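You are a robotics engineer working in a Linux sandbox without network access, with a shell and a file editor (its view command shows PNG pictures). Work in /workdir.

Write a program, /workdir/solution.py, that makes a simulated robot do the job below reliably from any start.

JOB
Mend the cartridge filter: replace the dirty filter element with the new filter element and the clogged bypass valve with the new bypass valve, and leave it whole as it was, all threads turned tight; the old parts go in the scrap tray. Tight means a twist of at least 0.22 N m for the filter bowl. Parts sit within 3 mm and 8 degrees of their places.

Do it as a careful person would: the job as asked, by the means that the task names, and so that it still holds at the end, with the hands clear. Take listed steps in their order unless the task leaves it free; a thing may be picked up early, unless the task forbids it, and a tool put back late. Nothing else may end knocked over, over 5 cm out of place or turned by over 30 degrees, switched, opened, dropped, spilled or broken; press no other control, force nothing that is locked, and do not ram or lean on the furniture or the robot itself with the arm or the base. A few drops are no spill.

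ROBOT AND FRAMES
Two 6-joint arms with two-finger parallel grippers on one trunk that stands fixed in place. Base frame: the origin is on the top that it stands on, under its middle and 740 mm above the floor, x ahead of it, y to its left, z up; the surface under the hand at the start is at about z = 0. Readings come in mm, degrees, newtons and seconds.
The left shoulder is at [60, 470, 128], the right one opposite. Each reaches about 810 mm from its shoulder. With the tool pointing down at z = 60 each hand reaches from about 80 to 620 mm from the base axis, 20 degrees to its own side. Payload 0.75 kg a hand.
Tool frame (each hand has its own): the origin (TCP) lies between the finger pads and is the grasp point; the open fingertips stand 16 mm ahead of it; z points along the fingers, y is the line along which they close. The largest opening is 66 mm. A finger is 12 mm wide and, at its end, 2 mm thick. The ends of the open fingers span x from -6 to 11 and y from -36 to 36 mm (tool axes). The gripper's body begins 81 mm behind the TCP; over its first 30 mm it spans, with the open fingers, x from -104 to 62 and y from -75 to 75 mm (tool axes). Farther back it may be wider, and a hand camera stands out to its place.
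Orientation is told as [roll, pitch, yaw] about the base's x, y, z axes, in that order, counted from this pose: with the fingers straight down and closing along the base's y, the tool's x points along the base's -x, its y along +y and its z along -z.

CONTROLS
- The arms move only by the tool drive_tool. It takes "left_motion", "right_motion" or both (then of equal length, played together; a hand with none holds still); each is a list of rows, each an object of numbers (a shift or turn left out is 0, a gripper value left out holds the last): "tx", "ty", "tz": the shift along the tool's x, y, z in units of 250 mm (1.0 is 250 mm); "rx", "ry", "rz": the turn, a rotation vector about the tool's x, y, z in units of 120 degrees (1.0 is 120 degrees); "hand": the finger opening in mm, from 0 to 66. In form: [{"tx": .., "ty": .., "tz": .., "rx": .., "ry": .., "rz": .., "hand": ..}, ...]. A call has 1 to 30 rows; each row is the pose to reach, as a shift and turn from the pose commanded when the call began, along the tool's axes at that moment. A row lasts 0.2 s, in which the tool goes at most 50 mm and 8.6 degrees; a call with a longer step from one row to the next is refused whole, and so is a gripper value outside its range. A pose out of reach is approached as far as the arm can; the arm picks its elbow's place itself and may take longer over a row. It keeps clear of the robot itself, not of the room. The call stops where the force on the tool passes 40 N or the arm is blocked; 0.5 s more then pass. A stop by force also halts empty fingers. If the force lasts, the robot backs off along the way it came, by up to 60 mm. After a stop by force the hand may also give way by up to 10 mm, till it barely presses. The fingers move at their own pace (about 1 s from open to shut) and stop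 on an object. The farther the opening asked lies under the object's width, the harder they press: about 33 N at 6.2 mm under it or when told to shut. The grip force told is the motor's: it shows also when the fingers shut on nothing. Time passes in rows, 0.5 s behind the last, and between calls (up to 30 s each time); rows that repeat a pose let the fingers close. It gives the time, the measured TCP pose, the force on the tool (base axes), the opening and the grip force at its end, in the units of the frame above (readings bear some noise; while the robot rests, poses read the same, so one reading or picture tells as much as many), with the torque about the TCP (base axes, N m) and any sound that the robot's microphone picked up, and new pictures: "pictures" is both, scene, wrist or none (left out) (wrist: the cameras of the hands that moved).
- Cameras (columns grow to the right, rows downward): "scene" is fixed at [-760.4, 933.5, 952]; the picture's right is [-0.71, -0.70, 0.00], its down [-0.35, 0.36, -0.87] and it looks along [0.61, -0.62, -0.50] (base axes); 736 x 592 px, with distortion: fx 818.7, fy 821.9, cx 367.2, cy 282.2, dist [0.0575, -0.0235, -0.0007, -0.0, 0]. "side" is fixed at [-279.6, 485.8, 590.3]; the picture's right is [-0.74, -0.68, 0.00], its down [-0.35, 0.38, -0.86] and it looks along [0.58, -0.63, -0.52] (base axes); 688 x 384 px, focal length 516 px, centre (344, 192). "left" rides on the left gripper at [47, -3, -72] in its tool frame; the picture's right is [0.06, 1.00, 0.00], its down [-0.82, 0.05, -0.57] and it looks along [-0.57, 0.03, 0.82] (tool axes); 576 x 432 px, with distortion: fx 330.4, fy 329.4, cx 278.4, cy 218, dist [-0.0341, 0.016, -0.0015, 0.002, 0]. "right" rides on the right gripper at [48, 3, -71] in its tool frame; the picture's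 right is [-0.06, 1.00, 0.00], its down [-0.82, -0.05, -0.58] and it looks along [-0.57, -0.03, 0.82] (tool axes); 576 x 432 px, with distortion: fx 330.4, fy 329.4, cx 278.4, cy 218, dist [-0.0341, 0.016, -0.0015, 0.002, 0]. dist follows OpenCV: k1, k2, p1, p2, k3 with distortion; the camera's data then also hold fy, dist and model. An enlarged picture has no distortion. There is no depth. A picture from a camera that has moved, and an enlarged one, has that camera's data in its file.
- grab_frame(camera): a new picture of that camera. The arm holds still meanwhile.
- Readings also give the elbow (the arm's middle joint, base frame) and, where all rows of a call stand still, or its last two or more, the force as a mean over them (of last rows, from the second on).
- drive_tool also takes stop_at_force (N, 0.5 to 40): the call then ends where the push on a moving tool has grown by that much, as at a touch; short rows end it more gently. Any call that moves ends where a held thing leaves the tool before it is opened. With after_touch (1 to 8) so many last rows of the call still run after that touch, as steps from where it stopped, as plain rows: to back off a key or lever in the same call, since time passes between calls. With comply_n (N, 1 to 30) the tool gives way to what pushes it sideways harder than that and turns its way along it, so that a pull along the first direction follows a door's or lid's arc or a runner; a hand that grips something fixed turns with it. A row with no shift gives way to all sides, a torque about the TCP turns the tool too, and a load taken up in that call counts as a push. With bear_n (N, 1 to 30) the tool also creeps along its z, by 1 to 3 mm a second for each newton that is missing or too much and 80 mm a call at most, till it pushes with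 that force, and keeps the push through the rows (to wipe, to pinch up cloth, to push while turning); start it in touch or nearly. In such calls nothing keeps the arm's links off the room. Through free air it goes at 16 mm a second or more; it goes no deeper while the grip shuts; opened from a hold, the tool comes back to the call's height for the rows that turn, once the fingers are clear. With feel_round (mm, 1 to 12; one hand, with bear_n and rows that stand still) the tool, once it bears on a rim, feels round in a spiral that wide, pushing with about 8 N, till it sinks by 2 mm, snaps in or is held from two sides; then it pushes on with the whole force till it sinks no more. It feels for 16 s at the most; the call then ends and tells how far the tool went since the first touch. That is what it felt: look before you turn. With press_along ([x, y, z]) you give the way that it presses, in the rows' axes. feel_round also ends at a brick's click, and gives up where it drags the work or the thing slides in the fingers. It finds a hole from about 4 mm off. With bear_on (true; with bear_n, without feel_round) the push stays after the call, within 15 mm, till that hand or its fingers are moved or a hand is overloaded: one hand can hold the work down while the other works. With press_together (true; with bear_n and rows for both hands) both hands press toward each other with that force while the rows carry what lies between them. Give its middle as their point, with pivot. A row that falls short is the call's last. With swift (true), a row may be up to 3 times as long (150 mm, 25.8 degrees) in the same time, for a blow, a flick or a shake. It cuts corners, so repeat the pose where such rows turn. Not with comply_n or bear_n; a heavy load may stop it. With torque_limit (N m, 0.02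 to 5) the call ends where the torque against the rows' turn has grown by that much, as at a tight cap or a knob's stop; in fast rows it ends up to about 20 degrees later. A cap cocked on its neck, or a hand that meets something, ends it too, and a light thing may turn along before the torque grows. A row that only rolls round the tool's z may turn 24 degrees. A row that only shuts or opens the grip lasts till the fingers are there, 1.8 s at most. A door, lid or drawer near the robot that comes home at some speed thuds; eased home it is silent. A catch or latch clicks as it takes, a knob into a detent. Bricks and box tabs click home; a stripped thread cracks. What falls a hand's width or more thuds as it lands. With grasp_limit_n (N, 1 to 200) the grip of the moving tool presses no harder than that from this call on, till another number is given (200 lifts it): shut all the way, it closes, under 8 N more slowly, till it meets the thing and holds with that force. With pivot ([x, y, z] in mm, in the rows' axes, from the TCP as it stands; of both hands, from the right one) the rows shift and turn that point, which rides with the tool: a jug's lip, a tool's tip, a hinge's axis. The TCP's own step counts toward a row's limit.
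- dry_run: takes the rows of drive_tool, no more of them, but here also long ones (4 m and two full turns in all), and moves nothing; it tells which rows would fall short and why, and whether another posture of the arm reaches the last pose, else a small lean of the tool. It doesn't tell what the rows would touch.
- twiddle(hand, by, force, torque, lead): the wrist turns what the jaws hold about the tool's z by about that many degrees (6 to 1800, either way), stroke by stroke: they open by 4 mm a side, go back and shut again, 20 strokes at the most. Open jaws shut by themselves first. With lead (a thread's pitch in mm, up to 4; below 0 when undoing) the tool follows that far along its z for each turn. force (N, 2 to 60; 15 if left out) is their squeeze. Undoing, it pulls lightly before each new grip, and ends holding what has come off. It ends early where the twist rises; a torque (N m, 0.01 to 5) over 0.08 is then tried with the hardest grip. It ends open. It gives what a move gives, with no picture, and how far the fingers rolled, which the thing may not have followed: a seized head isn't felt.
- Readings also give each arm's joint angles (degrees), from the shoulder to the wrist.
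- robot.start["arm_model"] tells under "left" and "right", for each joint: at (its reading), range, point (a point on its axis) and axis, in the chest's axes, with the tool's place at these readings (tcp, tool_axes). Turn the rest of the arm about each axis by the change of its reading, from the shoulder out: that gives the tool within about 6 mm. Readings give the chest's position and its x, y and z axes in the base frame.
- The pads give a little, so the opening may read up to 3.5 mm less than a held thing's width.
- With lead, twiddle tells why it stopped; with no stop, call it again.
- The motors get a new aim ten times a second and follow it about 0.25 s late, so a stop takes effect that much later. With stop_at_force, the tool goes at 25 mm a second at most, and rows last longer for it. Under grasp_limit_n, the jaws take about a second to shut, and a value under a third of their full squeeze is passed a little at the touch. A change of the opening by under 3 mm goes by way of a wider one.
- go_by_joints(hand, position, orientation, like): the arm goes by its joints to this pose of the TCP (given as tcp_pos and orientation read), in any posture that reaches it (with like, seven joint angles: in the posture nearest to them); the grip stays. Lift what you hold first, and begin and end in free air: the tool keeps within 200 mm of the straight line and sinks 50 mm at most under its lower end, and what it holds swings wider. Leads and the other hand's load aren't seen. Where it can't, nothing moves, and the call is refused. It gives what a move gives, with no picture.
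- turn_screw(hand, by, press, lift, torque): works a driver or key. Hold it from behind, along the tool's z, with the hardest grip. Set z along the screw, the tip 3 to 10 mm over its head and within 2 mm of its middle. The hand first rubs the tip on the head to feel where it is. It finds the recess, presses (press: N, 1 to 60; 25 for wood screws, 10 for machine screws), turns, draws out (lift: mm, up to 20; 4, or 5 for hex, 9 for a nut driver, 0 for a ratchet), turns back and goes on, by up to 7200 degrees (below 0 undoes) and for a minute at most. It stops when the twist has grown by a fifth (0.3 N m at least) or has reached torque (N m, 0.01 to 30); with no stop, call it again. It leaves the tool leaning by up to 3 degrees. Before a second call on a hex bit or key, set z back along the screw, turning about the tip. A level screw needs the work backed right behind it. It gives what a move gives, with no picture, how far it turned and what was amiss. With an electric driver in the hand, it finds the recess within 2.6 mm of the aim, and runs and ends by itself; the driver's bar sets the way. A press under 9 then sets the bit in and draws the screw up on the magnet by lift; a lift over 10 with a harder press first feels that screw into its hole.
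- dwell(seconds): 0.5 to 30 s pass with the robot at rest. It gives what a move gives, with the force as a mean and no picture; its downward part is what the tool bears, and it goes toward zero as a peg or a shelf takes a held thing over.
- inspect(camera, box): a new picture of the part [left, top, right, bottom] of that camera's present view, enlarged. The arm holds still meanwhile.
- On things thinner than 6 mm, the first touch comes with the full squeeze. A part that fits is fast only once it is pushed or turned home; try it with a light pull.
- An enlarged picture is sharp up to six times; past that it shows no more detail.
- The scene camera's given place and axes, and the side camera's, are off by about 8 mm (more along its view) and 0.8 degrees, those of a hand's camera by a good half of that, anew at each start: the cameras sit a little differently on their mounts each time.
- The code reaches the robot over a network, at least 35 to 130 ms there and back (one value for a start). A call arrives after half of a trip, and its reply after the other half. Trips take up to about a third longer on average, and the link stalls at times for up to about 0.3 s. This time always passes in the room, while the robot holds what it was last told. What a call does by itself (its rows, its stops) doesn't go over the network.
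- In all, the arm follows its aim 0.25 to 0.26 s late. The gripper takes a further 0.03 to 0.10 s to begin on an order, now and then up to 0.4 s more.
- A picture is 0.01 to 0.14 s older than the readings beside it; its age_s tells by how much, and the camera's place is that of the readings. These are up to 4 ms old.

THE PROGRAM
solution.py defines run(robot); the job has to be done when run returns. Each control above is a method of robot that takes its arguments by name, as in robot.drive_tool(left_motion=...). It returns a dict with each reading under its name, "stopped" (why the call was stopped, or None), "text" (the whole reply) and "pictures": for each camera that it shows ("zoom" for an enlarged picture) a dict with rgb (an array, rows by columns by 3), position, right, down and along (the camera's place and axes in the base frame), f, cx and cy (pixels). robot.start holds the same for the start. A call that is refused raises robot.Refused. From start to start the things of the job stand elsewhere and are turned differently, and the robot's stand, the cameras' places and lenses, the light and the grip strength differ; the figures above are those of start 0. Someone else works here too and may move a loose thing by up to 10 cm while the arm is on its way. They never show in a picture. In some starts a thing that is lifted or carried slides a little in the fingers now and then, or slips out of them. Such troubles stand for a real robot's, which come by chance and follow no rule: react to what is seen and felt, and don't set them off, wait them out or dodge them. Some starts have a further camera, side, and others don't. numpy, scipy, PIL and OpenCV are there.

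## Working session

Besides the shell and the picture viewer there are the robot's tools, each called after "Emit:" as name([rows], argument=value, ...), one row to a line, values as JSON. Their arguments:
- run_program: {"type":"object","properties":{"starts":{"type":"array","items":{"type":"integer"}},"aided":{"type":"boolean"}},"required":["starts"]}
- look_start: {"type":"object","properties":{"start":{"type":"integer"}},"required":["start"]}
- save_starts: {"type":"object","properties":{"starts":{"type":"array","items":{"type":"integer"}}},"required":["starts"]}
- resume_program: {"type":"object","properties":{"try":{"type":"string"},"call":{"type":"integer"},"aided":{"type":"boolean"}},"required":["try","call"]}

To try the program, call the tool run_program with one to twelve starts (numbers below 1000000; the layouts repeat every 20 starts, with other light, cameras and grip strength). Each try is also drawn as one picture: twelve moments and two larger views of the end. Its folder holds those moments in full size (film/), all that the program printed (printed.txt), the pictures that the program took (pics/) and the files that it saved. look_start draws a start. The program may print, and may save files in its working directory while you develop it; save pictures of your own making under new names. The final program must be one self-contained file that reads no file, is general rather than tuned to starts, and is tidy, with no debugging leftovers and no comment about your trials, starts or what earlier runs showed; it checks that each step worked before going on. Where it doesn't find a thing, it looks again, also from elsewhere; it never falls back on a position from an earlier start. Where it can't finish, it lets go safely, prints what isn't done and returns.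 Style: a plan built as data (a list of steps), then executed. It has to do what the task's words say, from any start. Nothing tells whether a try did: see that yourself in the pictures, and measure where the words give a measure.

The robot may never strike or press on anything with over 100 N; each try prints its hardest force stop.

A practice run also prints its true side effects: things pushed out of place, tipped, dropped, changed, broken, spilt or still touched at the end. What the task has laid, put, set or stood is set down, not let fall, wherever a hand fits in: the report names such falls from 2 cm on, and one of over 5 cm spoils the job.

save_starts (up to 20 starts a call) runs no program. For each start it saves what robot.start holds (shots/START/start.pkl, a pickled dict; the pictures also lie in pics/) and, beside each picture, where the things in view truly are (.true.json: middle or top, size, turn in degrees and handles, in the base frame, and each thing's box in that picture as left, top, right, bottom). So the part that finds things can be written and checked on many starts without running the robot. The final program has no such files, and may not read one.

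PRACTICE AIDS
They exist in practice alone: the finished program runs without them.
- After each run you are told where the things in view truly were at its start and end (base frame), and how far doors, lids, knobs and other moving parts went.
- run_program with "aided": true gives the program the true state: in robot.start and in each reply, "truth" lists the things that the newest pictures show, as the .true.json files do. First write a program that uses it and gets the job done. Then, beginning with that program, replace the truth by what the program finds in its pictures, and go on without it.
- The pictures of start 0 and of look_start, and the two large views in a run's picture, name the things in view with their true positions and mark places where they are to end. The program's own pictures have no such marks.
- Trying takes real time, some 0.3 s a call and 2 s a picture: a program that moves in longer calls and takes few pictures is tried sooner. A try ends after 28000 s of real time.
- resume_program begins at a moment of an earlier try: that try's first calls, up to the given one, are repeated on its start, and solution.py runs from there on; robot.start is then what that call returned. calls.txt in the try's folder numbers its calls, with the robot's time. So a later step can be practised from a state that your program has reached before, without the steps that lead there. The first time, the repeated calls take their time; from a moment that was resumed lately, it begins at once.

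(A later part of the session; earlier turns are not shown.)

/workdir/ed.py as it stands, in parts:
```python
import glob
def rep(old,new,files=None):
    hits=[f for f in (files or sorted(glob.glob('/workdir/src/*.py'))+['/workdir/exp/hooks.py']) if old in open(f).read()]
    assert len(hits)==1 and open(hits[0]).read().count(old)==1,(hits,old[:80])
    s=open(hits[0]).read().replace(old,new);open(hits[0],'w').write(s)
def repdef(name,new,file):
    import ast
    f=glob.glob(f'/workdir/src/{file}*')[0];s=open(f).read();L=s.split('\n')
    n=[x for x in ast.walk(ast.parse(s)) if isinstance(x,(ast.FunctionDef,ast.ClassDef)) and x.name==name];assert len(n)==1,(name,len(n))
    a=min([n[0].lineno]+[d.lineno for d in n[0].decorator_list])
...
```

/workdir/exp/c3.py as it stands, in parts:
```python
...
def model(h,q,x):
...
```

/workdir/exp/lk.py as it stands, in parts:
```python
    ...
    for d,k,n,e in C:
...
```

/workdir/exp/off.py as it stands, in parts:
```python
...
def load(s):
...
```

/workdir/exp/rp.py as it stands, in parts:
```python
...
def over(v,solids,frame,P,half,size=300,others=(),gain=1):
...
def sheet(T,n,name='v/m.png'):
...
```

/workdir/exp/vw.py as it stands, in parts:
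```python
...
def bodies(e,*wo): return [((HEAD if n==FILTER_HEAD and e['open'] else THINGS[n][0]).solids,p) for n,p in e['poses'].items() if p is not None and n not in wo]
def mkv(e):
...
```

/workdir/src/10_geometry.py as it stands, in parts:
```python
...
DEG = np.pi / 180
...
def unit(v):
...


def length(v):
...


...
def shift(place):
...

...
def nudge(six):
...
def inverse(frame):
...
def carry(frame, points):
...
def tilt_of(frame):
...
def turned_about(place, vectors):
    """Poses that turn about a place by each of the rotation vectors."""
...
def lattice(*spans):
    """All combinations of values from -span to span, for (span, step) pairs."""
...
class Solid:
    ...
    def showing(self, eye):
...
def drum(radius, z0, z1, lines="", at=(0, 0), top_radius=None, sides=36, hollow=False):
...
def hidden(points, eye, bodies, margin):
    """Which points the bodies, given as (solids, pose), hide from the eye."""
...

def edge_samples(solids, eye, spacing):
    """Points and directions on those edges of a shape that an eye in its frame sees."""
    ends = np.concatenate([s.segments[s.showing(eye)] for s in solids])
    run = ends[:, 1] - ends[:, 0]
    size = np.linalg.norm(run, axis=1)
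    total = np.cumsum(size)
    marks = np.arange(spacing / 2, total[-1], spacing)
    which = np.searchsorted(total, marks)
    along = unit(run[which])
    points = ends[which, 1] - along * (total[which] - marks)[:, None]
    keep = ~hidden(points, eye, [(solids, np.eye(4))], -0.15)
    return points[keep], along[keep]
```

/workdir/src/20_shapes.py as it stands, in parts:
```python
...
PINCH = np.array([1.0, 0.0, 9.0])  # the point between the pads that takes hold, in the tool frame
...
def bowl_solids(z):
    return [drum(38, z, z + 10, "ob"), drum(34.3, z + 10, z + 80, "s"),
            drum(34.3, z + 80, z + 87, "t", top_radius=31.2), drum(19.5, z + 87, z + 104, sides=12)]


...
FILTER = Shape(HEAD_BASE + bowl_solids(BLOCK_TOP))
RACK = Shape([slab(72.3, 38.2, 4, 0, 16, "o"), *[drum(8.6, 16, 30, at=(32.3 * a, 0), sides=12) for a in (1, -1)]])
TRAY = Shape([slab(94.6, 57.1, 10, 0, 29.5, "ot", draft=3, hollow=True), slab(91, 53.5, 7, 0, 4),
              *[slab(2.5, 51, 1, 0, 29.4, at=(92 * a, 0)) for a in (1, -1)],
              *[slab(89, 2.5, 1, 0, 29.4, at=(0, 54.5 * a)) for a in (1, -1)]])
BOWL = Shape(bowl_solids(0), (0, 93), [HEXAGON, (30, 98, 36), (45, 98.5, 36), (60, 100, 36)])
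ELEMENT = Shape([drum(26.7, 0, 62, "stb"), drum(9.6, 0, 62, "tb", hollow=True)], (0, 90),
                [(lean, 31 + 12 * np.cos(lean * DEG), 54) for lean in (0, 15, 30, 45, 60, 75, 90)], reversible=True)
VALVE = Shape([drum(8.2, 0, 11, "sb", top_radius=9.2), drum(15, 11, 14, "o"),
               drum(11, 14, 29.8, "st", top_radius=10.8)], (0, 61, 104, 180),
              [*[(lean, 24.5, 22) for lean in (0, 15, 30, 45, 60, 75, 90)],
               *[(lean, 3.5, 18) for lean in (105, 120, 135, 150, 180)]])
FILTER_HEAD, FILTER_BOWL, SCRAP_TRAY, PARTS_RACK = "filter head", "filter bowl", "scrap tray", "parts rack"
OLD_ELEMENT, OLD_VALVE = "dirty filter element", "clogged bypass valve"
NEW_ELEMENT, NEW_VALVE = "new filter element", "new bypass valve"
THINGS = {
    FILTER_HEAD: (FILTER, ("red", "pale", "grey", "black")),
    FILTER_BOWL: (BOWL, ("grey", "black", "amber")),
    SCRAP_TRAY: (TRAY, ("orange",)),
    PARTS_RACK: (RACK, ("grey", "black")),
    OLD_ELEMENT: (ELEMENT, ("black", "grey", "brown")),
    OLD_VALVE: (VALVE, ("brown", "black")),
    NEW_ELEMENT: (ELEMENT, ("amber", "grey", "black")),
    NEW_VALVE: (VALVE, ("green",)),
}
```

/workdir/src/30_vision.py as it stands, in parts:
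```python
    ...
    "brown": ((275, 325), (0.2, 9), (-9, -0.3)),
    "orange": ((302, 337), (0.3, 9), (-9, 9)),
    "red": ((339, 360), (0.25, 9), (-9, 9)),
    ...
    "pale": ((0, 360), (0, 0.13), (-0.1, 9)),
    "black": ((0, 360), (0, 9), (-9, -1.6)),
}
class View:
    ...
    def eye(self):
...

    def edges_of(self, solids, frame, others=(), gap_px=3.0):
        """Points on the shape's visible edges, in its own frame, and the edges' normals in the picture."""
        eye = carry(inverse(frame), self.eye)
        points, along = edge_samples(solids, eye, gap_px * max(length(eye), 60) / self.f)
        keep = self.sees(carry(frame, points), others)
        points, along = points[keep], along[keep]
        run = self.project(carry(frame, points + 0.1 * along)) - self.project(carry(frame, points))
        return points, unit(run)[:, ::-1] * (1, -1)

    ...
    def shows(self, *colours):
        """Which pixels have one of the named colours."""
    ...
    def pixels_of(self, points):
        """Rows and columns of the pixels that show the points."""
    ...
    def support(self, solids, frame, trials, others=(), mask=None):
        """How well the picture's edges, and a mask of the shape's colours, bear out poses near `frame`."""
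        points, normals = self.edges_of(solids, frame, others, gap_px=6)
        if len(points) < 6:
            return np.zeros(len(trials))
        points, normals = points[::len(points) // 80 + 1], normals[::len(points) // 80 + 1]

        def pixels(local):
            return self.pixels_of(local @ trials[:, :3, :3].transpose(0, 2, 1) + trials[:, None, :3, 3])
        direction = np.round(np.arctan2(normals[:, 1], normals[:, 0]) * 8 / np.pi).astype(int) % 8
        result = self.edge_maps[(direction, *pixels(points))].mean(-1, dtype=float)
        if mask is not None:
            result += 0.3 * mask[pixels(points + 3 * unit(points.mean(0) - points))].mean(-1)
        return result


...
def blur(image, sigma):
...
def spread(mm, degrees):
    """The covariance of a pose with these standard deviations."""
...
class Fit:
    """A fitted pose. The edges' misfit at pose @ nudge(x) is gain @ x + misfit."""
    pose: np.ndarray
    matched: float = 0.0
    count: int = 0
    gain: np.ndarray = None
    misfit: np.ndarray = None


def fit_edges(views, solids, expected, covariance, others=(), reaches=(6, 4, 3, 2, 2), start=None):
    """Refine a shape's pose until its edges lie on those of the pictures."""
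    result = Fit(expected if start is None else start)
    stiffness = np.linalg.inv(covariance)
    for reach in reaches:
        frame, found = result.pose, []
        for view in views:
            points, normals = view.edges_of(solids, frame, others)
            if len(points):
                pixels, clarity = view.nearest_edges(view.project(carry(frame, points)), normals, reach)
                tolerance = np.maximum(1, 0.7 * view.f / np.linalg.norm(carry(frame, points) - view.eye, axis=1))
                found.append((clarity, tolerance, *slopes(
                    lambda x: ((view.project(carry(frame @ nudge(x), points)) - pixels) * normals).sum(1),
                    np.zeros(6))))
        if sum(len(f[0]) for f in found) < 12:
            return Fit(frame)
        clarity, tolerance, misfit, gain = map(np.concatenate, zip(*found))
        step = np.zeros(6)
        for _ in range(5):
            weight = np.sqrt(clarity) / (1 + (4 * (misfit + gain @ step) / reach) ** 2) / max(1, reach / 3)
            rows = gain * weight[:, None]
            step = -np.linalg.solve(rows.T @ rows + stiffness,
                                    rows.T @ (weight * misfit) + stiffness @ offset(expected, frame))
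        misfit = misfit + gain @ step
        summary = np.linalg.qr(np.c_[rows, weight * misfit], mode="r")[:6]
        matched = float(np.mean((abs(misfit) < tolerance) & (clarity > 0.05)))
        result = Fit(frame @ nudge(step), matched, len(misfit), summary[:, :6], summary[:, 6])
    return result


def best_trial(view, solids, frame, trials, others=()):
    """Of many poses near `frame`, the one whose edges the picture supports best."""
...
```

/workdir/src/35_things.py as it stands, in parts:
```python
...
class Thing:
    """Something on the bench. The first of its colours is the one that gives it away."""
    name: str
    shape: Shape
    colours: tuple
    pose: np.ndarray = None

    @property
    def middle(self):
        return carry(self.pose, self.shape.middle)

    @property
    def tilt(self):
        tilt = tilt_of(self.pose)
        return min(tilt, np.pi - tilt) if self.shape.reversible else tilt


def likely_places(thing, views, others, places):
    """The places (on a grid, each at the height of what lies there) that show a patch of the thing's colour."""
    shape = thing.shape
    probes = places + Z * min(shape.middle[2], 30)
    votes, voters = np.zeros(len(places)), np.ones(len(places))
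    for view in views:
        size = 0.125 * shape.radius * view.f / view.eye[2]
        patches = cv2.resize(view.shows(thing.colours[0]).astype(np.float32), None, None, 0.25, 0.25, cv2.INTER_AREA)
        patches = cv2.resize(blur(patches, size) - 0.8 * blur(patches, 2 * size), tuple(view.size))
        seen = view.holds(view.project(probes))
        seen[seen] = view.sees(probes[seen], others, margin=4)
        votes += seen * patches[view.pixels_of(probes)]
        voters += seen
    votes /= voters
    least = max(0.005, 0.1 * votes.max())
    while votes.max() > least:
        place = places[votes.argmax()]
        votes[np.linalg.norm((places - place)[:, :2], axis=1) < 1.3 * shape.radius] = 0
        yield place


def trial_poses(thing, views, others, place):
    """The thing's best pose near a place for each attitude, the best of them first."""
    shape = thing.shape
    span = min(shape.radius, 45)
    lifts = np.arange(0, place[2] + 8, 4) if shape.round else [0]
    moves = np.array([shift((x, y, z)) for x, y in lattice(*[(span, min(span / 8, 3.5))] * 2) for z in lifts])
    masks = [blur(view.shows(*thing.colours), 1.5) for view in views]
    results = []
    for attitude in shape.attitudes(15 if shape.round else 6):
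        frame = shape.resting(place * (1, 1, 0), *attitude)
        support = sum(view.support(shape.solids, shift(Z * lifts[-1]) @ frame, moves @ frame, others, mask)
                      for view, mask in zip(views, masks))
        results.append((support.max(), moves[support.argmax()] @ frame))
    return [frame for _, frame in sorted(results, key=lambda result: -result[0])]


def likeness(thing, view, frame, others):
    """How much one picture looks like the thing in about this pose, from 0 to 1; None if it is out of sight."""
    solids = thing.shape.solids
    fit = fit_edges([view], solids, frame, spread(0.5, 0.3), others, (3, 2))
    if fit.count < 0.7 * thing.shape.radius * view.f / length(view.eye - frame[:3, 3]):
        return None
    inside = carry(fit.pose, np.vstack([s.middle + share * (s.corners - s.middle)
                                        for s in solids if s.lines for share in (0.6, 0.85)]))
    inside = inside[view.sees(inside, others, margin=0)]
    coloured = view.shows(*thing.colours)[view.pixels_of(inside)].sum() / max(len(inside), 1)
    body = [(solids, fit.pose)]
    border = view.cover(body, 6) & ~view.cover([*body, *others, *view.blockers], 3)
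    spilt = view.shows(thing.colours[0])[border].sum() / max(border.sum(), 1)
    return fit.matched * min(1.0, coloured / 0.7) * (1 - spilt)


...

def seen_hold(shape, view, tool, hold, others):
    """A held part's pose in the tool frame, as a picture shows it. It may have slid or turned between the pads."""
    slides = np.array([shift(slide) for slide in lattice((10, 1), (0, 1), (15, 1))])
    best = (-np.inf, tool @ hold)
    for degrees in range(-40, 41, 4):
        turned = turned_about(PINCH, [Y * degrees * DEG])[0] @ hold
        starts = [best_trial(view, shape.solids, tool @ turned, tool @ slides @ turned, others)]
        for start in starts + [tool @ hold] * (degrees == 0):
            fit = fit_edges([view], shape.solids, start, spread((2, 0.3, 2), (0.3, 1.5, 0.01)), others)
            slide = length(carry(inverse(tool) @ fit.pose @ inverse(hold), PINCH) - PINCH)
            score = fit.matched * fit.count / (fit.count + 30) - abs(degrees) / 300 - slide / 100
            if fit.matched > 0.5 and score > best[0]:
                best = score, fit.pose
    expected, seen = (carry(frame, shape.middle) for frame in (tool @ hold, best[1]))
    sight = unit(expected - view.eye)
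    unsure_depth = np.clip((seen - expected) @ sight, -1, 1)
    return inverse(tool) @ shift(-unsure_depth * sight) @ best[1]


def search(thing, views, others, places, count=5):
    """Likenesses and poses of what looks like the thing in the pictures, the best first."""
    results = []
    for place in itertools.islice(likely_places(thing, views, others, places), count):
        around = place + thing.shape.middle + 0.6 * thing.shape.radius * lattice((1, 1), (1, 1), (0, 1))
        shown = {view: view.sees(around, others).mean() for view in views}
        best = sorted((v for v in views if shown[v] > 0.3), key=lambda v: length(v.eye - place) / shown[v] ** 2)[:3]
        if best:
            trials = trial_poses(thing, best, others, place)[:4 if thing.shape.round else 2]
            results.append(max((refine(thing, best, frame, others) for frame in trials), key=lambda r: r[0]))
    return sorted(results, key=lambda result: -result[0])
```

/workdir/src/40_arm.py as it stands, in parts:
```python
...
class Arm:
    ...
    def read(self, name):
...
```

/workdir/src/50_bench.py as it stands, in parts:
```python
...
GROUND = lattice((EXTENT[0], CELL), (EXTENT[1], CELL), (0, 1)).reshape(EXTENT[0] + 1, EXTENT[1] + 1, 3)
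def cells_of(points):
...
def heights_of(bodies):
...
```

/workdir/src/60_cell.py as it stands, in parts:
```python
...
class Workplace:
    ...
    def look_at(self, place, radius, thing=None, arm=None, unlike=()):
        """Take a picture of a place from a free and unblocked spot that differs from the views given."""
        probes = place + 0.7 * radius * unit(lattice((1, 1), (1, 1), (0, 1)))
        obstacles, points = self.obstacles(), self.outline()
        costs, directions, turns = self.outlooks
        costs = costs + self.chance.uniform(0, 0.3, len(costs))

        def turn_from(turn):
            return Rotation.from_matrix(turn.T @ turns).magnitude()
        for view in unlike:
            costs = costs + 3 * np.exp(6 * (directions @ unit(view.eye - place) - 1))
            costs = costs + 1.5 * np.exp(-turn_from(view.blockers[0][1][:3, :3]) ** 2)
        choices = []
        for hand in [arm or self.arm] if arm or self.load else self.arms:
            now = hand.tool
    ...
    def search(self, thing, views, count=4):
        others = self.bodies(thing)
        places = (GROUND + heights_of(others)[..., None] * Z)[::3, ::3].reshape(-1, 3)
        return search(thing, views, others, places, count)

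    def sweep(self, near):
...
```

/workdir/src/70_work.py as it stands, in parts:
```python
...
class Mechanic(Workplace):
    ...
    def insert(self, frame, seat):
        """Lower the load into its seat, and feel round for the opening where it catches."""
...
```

View /workdir/v/m.png

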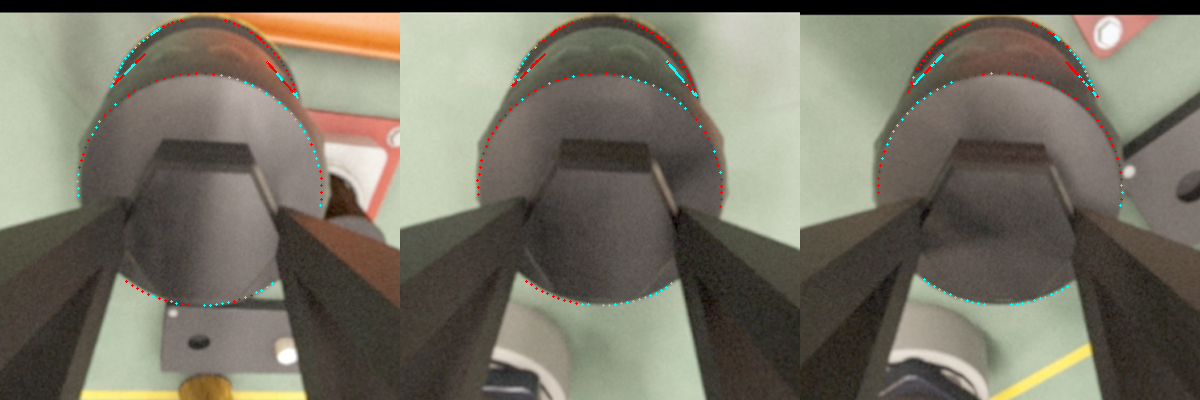

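```bash
cd /workdir && cat > /tmp/e.py <<'EOF'
import sys;sys.path.insert(0,'/workdir')
from ed import *
repdef('edge_samples','''
def edge_samples(solids, eye, spacing):
    """Points and directions on those edges of a shape that an eye in its frame sees, at even angles apart."""
    ends = np.concatenate([s.segments[s.showing(eye)] for s in solids])
    size = np.linalg.norm(unit(ends[:, 1] - eye) - unit(ends[:, 0] - eye), axis=1)
    total = np.cumsum(size)
    marks = np.arange(spacing / 2, total[-1], spacing)
    which = np.searchsorted(total, marks)
    run = ends[which, 1] - ends[which, 0]
    points = ends[which, 1] - run * ((total[which] - marks) / size[which])[:, None]
    keep = ~hidden(points, eye, [(solids, np.eye(4))], -0.15)
    return points[keep], unit(run[keep])
''','10')
rep('''        eye = carry(inverse(frame), self.eye)
        points, along = edge_samples(solids, eye, gap_px * max(length(eye), 60) / self.f)
''','''        points, along = edge_samples(solids, carry(inverse(frame), self.eye), gap_px / self.f)
''')
rep("others=(), gap_px=3.0)","others=(), gap_px=2.5)");rep("gap_px=6)","gap_px=5)")
rep('drum(38, z, z + 10, "ob"), drum(34.3, z + 10, z + 80, "s")','drum(38, z, z + 14, "o"), drum(34.3, z + 14, z + 80, "s")')
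rep("slide / 100","slide / 250")
rep('''THINGS = {
    FILTER_HEAD: (FILTER, ("red", "pale", "grey", "black")),
    FILTER_BOWL: (BOWL, ("grey", "black", "amber")),
    SCRAP_TRAY: (TRAY, ("orange",)),
    PARTS_RACK: (RACK, ("grey", "black")),
    OLD_ELEMENT: (ELEMENT, ("black", "grey", "brown")),
    OLD_VALVE: (VALVE, ("brown", "black")),
    NEW_ELEMENT: (ELEMENT, ("amber", "grey", "black")),
    NEW_VALVE: (VALVE, ("green",)),
}''','''THINGS = {  # the shape, the colours that give it away, and its other colours
    FILTER_HEAD: (FILTER, ["red"], ["pale", "grey", "dark"]),
    FILTER_BOWL: (BOWL, ["grey", "black"], ["dark", "tan", "pale", "amber"]),
    SCRAP_TRAY: (TRAY, ["orange"], []),
    PARTS_RACK: (RACK, ["grey", "black"], ["dark"]),
    OLD_ELEMENT: (ELEMENT, ["grey", "black"], ["dark", "tan", "pale", "brown"]),
    OLD_VALVE: (VALVE, ["brown", "tan", "black"], ["dark", "grey", "pale"]),
    NEW_ELEMENT: (ELEMENT, ["amber"], ["dark", "grey", "pale", "tan"]),
    NEW_VALVE: (VALVE, ["green"], []),
}''')
rep('''    "orange": ((302''','''    "tan": ((260, 335), (0.08, 0.35), (-9, 9)),
    "orange": ((302''')
rep('''    "black": ((0, 360)''','''    "dark": ((0, 360), (0, 9), (-9, -1.1)),
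    "black": ((0, 360)''')
rep('''    """Something on the bench. The first of its colours is the one that gives it away."""
    name: str
    shape: Shape
    colours: tuple
''','''    """Something on the bench, and its pose as last seen."""
    name: str
    shape: Shape
    telltales: list
    other_colours: list
''')
rep("view.shows(thing.colours[0]).astype","view.shows(*thing.telltales).astype")
rep("blur(view.shows(*thing.colours), 1.5)","blur(view.shows(*thing.telltales, *thing.other_colours), 1.5)")
rep("view.shows(*thing.colours)[view.pixels_of(inside)]","view.shows(*thing.telltales, *thing.other_colours)[view.pixels_of(inside)]")
rep("view.shows(thing.colours[0])[border]","view.shows(*thing.telltales)[border]")
EOF
python3 /tmp/e.py; cat > exp/hd.py <<'EOF'
exec(open('exp/vw.py').read())
np.set_printoptions(precision=1)
C,H=pickle.load(open('st/cases.pkl','rb'));R={}
for d,k,e in H:
    if '019_start30' in d and 143<k<165: continue
    n,h,g=e['load'];sh=THINGS[n][0];t=e['tool'];v=mkv(e);c=e['T'][n][0];dz=(c-carry(t@h,sh.middle))[2]
    for j in (0,10):
        h0=inverse(t)@shift(Z*(j+dz))@t@h
        f=t@seen_hold(sh,v,t,h0,bodies(e,n));x=carry(f,sh.middle)-c;r=[length(x[:2]),x[2],tilt_of(f)/DEG-e['T'][n][1]];R.setdefault((n,j),[]).append(r)
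        if np.any(np.abs(r)>(3,3,4.5)): print(d,k,n,j,np.array(r))
for k,r in R.items(): print(k,len(r),np.mean(r,0),np.std(r,0))
EOF
export OMP_NUM_THREADS=1; python3 exp/lk.py > /tmp/o1 & python3 exp/hd.py; wait; cat /tmp/o1
```

```text
016_start0 171 clogged bypass valve 10 [2.  3.  3.5]
016_start0 307 filter bowl 0 [ 2.5  0.9 12.3]
016_start0 307 filter bowl 10 [ 2.3  1.6 12.3]
019_start30 140 filter bowl 10 [ 1.8 -4.6 -0.4]
019_start30 280 new bypass valve 10 [1.5 4.3 3.8]
019_start30 321 filter bowl 10 [1.3 9.5 0.5]
019_start44 178 filter bowl 10 [2.2 7.7 0.8]
020_start102 142 filter bowl 10 [17.5  7.8 28.6]
020_start103 127 filter bowl 10 [ 1.5  3.8 -0.5]
020_start103 129 filter bowl 10 [2.2 8.5 0.9]
020_start105 74 new filter element 0 [   1.1   -0.1 -178.3]
020_start105 74 new filter element 10 [   0.9    1.6 -178.3]
020_start105 256 new filter element 0 [   0.3   -0.  -179.4]
020_start105 256 new filter element 10 [   0.7    1.5 -179.4]
020_start108 139 filter bowl 0 [1.3 1.  7.8]
020_start108 139 filter bowl 10 [ 2.2  2.8 11.4]
020_start108 170 clogged bypass valve 0 [0.7 0.3 4.7]
020_start108 170 clogged bypass valve 10 [1.6 2.1 4.7]
020_start109 308 filter bowl 0 [ 2.5  1.3 11.5]
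020_start109 308 filter bowl 10 [ 2.4  1.5 11.5]
020_start113 139 filter bowl 10 [ 0.7 10.   0.1]
020_start113 295 filter bowl 10 [1.1 8.  0.6]
('filter bowl', 0) 35 [1.  0.2 0.9] [0.6 0.4 3. ]
('filter bowl', 10) 35 [1.7 2.5 1.9] [2.8 3.  5.6]
('clogged bypass valve', 0) 11 [1.1 0.3 1.7] [0.4 0.4 1.5]
('clogged bypass valve', 10) 11 [1.5 1.4 2.2] [0.4 0.9 1.4]
('dirty filter element', 0) 11 [0.7 0.3 0.6] [0.3 0.2 0.5]
('dirty filter element', 10) 11 [1.4 1.8 0.4] [0.4 0.4 0.6]
('new filter element', 0) 14 [  0.9   0.3 -25.3] [ 0.6  0.3 62.7]
('new filter element', 10) 14 [  0.9   1.7 -25.2] [ 0.6  0.4 62.7]
('new bypass valve', 0) 10 [0.7 0.5 0.7] [0.4 0.4 1.1]
('new bypass valve', 10) 10 [1.  1.8 0.9] [0.4 1.1 1.8]
filter bowl 177 [0.69 0.78 0.86 0.9 ] [0.7  0.8  0.86 0.9 ] [0.69 0.75 0.72 0.7  0.73 0.73 0.74 0.73]
clogged bypass valve 74 [0.77 0.8  0.86 0.9 ] [0.76 0.77 0.85 0.89] [0.77 0.77 0.78 0.79 0.78 0.76 0.8  0.76]
new bypass valve 74 [0.66 0.72 0.8  0.86] [0.71 0.76 0.82 0.88] [0.66 0.75 0.67 0.71 0.69 0.73 0.71 0.83]
dirty filter element 76 [0.87 0.89 0.94 0.96] [0.75 0.89 0.94 0.96] [0.87 0.75 0.87 0.85 0.88 0.88 0.88 0.87]
new filter element 80 [0.67 0.78 0.88 0.92] [0.73 0.78 0.87 0.91] [0.67 0.78 0.69 0.89 0.72 0.87 0.78 0.8 ]
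```

```bash
cd /workdir && cat > /tmp/a.py <<'EOF'
exec(open('exp/vw.py').read())
C,H=pickle.load(open('st/cases.pkl','rb'));n=FILTER_BOWL;T=[]
S=BOWL.solids[:3]+[drum(20,87,103.6,"tb",sides=6)]
for d,k,e in H:
    if (d[-3:],k) in(('rt0',307),('113',139),('102',142),('t30',321)):
        v=mkv(e);f=e['tool']@e['load'][1];f=shift(Z*(e['T'][n][0]-carry(f,52*Z))[2])@f
        for SS in (BOWL.solids,S):
            F=[fit_edges([v],SS,shift(Z*z)@f,spread((2, 0.3, 2), (0.3, 1.5, 0.01)),bodies(e,n)) for z in(-4,0,4,8,12)]
            print(d,k,[f'{x.matched:.2f}/{x.count}/{(x.pose-f)[2,3]:.1f}/{tilt_of(x.pose)/DEG:.0f}' for x in F])
        T.append(over(v,S,F[1].pose,carry(f,82*Z),50,330,gain=1.8))
sheet(T,4)
EOF
export OMP_NUM_THREADS=1; rm -f v/*; python3 /tmp/a.py
```

```text
016_start0 307 ['0.88/185/-0.2/0', '0.88/185/-0.1/0', '0.88/186/-0.0/0', '0.76/181/6.3/0', '0.61/176/11.9/0']
016_start0 307 ['0.57/375/-3.1/0', '0.69/383/-0.1/0', '0.64/389/2.3/1', '0.52/398/7.2/0', '0.53/430/11.0/0']
019_start30 321 ['0.70/201/-3.3/4', '0.94/194/0.3/3', '0.93/196/0.4/3', '0.77/189/8.3/4', '0.64/193/9.8/4']
019_start30 321 ['0.53/385/-3.4/4', '0.72/418/0.8/4', '0.66/423/3.4/4', '0.55/429/8.8/4', '0.55/425/10.0/4']
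020_start102 142 ['0.34/228/-2.7/26', '0.93/224/0.3/27', '0.88/224/0.6/27', '0.37/232/8.0/27', '0.36/234/11.8/26']
020_start102 142 ['0.38/429/-2.5/26', '0.69/410/0.2/27', '0.64/436/2.5/27', '0.35/419/8.2/27', '0.34/409/11.9/26']
020_start113 139 ['0.45/235/-2.5/26', '0.84/233/-0.0/26', '0.83/233/0.4/27', '0.32/237/7.9/26', '0.26/240/11.5/26']
020_start113 139 ['0.36/444/-2.2/26', '0.68/416/-0.2/26', '0.41/427/2.3/26', '0.24/429/7.3/26', '0.27/419/11.5/26']
```

View /workdir/v/m.png

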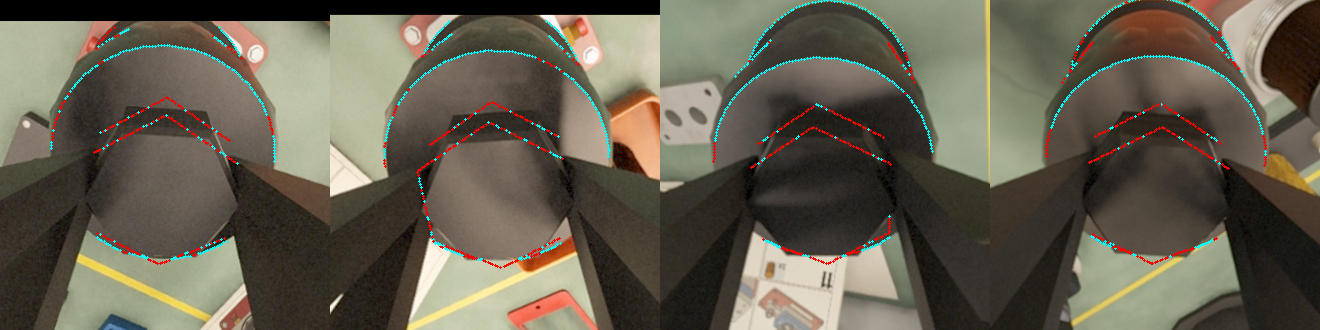

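```bash
cd /workdir && cat > /tmp/e.py <<'EOF'
import sys;sys.path.insert(0,'/workdir')
from ed import *
repdef('seen_hold','''
def seen_hold(shape, view, tool, hold, others):
    """A held part's pose in the tool frame, as a picture shows it. It may have slid down or, less likely, turned."""
    starts = [(abs(slide) / 250, shift(-slide * Z) @ tool @ hold) for slide in range(-2, 19, 2)]
    slides = np.array([shift(slide) for slide in lattice((10, 1), (0, 1), (15, 1))])
    for turned in turned_about(PINCH, lattice((0, 1), (40, 4), (0, 1)) * DEG) @ hold:
        starts.append((0.17, best_trial(view, shape.solids, tool @ turned, tool @ slides @ turned, others)))
    best = (0.4, tool @ hold)
    for doubt, start in starts:
        fit = fit_edges([view], shape.solids, start, spread((2, 0.3, 2), (0.3, 0.6, 0.01)), others)
        best = max(best, (fit.matched * fit.count / (fit.count + 20) - doubt, fit.pose), key=lambda result: result[0])
    expected, seen = (carry(frame, shape.middle) for frame in (tool @ hold, best[1]))
    sight = unit(expected - view.eye)
    unsure_depth = np.clip((seen - expected) @ sight, -1, 1) * (length(seen - expected) < 4)
    return inverse(tool) @ shift(-unsure_depth * sight) @ best[1]
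''','35')
rep('''        costs = costs + self.chance.uniform(0, 0.3, len(costs))
''','''        costs = costs + self.chance.uniform(0, 0.3, len(costs)) + 30 * bool(self.load) * (1 + turns[:, 2, 2])
''')
EOF
python3 /tmp/e.py; sed -i "s|tilt_of(f)/DEG-e\['T'\]\[n\]\[1\]|tilt_of(f)/DEG-min(e['T'][n][1],180-e['T'][n][1])|" exp/hd.py
cat > exp/sr.py <<'EOF'
# search in pairs of close views: rank and score of the true place, best false score
exec(open('exp/vw.py').read())
C,H=pickle.load(open('st/cases.pkl','rb'))
for name in [(FILTER_BOWL,OLD_VALVE,NEW_VALVE,OLD_ELEMENT,NEW_ELEMENT)[int(i)] for i in sys.argv[1]]:
    th=Thing(name,*THINGS[name]);L=[c for c in C if c[2]==name];R=[];t0=time.time()
    P=[(a,b) for a,b in zip(L,L[1:]) if a[0]==b[0] and b[1]-a[1]<6 and length(a[3]['T'][name][0]-b[3]['T'][name][0])<2]
    for a,b in P[::len(P)//16+1]:
        e=b[3];o=bodies(e,name);c=e['T'][name][0]
        r=search(th,[mkv(a[3]),mkv(e)],o,(GROUND+heights_of(o)[...,None]*Z)[::3,::3].reshape(-1,3),4)
        r=[(s,length(carry(f,th.shape.middle)-c),carry(f,th.shape.middle)) for s,f in r];F=max([x for x in r if x[1]>30],key=lambda x:x[0],default=(0,0,c))
        R.append(f"{max([s for s,d,_ in r if d<6],default=0):.2f}/{F[0]:.2f}"+(f"@{F[2].round().astype(int).tolist()}" if F[0]>.6 else '')+('s' if length(c[:2])<5 else ''))
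    print(name,*R,f'{(time.time()-t0)/len(R):.0f}s')
EOF
export OMP_NUM_THREADS=1; python3 exp/sr.py 124 > /tmp/o1 & (python3 exp/hd.py; python3 exp/sr.py 03); wait; cat /tmp/o1
```

```text
019_start44 178 filter bowl 10 [2.2 7.5 0.8]
020_start103 127 filter bowl 10 [ 1.3  4.3 -0.6]
020_start103 129 filter bowl 10 [2.  7.4 0.8]
020_start105 148 filter bowl 10 [1.2 4.8 0.5]
020_start107 133 filter bowl 10 [1.3 5.1 0.2]
020_start108 139 filter bowl 10 [ 0.4  4.2 -0.7]
020_start109 308 filter bowl 10 [ 0.9  3.2 -0.7]
020_start113 141 filter bowl 10 [1.5 5.8 0.6]
020_start113 295 filter bowl 10 [0.5 4.2 0.3]
('filter bowl', 0) 35 [ 0.8  0.2 -0. ] [0.5 0.3 0.4]
('filter bowl', 10) 35 [0.9 1.8 0. ] [0.5 2.2 0.5]
('clogged bypass valve', 0) 11 [1.1 0.1 0.1] [0.4 0.2 0.6]
('clogged bypass valve', 10) 11 [1.  0.2 0.2] [0.4 0.5 0.6]
('dirty filter element', 0) 11 [ 0.7  0.2 -0. ] [0.3 0.3 0.7]
('dirty filter element', 10) 11 [ 0.9  0.9 -0.2] [0.4 0.4 0.8]
('new filter element', 0) 14 [0.9 0.3 0. ] [0.5 0.3 0.6]
('new filter element', 10) 14 [ 0.8  0.9 -0.2] [0.6 0.5 0.7]
('new bypass valve', 0) 10 [ 0.8  0.3 -0.4] [0.4 0.4 0.9]
('new bypass valve', 10) 10 [ 0.7  0.8 -0.4] [0.5 0.7 1. ]
filter bowl 0.93/0.42s 0.92/0.38s 0.92/0.35s 0.89/0.31s 0.81/0.32 0.88/0.53s 0.86/0.60@[283, 3, 53]s 0.80/0.23 0.90/0.66@[-38, -123, 33]s 0.91/0.61@[-51, -122, 50]s 0.89/0.30s 0.79/0.02 0.89/0.26s 0.88/0.43s 0.85/0.30s 15s
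dirty filter element 0.94/0.47s 0.99/0.22 0.89/0.24 0.94/0.10 0.95/0.30s 0.91/0.39s 0.98/0.34 0.98/0.15 0.92/0.21s 0.94/0.30s 0.96/0.61@[1, 6, 55] 0.97/0.14 0.91/0.52s 4s
clogged bypass valve 0.93/0.30s 0.93/0.21 0.88/0.09s 0.81/0.04 0.91/0.17 0.95/0.07s 0.76/0.16s 0.86/0.02 0.91/0.12 0.89/0.28s 0.91/0.22s 0.94/0.12 0.89/0.43 11s
new bypass valve 0.86/0.83@[113, -649, 19] 0.96/0.00s 0.85/0.00 0.76/0.00 0.86/0.00 0.92/0.00s 0.82/0.00 0.94/0.00s 0.81/0.00 0.89/0.00 0.71/0.00 0.94/0.53s 0.81/0.00 0.91/0.00 9s
new filter element 0.97/0.82@[14, -10, 26] 0.92/0.70@[-155, 99, 32]s 0.75/0.39 0.90/0.83@[-421, 133, 25] 0.95/0.75@[-506, 187, 28]s 0.94/0.39 0.85/0.40 0.96/0.53 0.94/0.35s 0.85/0.39 0.84/0.43 0.95/0.38 0.94/0.75@[-505, 131, 31]s 0.94/0.64@[106, -591, 30] 4s
```

```bash
cd /workdir && cat > /tmp/e.py <<'EOF'
import sys;sys.path.insert(0,'/workdir')
from ed import *
rep('''    solids = thing.shape.solids
    fit = fit_edges([view], solids, frame, spread(0.5, 0.3), others, (3, 2))
    if fit.count < 0.7 * thing.shape.radius * view.f / length(view.eye - frame[:3, 3]):''','''    solids, distance = thing.shape.solids, length(view.eye - frame[:3, 3])
    fit = fit_edges([view], solids, frame, spread(0.5, 0.3), others, (3, 2))
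    if fit.count < 0.8 * thing.shape.radius * view.f / distance:''')
rep("* (1 - spilt)","* (1 - spilt) * min(1.0, 420 / distance)")
rep('''        others = self.bodies(thing)
        places = (GROUND + heights_of(others)[..., None] * Z)[::3, ::3].reshape(-1, 3)
        return search(thing, views, others, places, count)
''','''        """Likenesses and poses of what may be the thing: in front of the robot, and in nothing but the filter."""
        others = self.bodies(thing)
        heights = heights_of(others)
        places = (GROUND + heights[..., None] * Z)[::3, ::3].reshape(-1, 3)
        found = candidates(thing, views, others, places[carry(inverse(self.arm.model.stand), places)[:, 0] > 0], count)
        middles = [carry(frame, thing.shape.middle) for _, frame in found]
        return [result for result, middle in zip(found, middles)
                if middle[2] > heights[cells_of(middle)] or length(middle[:2]) < 25 - thing.shape.radius / 3]
''')
rep("def search(thing, views, others, places, count=5):","def candidates(thing, views, others, places, count):")
rep('''    matched: float = 0.0
''','''    matched: float = 0.0  # the share of the edges that was found
    sharpness: float = 0.0  # the same, by how clear and exact they are
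''')
rep('''        result = Fit(frame @ nudge(step), matched, len(misfit),''','''        sharpness = float(np.mean(clarity ** 0.3 * np.exp(-0.5 * misfit ** 2)))
        result = Fit(frame @ nudge(step), matched, sharpness, len(misfit),''')
rep("(fit.matched * fit.count / (fit.count + 20) - doubt, fit.pose), key=lambda result: result[0])","(fit.sharpness * fit.count / (fit.count + 20) - doubt, fit.pose), key=lambda r: r[0])")
rep("best = (0.4, tool @ hold)","best = (0.2, tool @ hold)");rep("abs(slide) / 250","abs(slide) / 400")
EOF
python3 /tmp/e.py; sed -i 's/r=search(/r=candidates(/' exp/sr.py; export OMP_NUM_THREADS=1; python3 exp/hd.py
```

```text
020_start103 127 filter bowl 10 [ 1.3  3.9 -0.6]
020_start108 139 filter bowl 10 [ 0.4  4.2 -0.7]
020_start113 295 filter bowl 10 [0.5 4.2 0.3]
('filter bowl', 0) 35 [ 0.8  0.1 -0.1] [0.5 0.2 0.4]
('filter bowl', 10) 35 [ 0.8  0.8 -0.1] [0.5 1.2 0.4]
('clogged bypass valve', 0) 11 [1.1 0.1 0.1] [0.4 0.2 0.6]
('clogged bypass valve', 10) 11 [1.  0.2 0.2] [0.4 0.5 0.6]
('dirty filter element', 0) 11 [ 0.6  0.2 -0.1] [0.3 0.3 0.7]
('dirty filter element', 10) 11 [ 0.8  0.8 -0.1] [0.3 0.4 0.7]
('new filter element', 0) 14 [ 0.9  0.3 -0.1] [0.5 0.3 0.6]
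('new filter element', 10) 14 [ 0.8  0.9 -0.3] [0.6 0.5 0.7]
('new bypass valve', 0) 10 [ 0.8  0.3 -0.4] [0.4 0.4 1. ]
('new bypass valve', 10) 10 [ 0.8  0.9 -0.4] [0.4 0.5 1. ]
```

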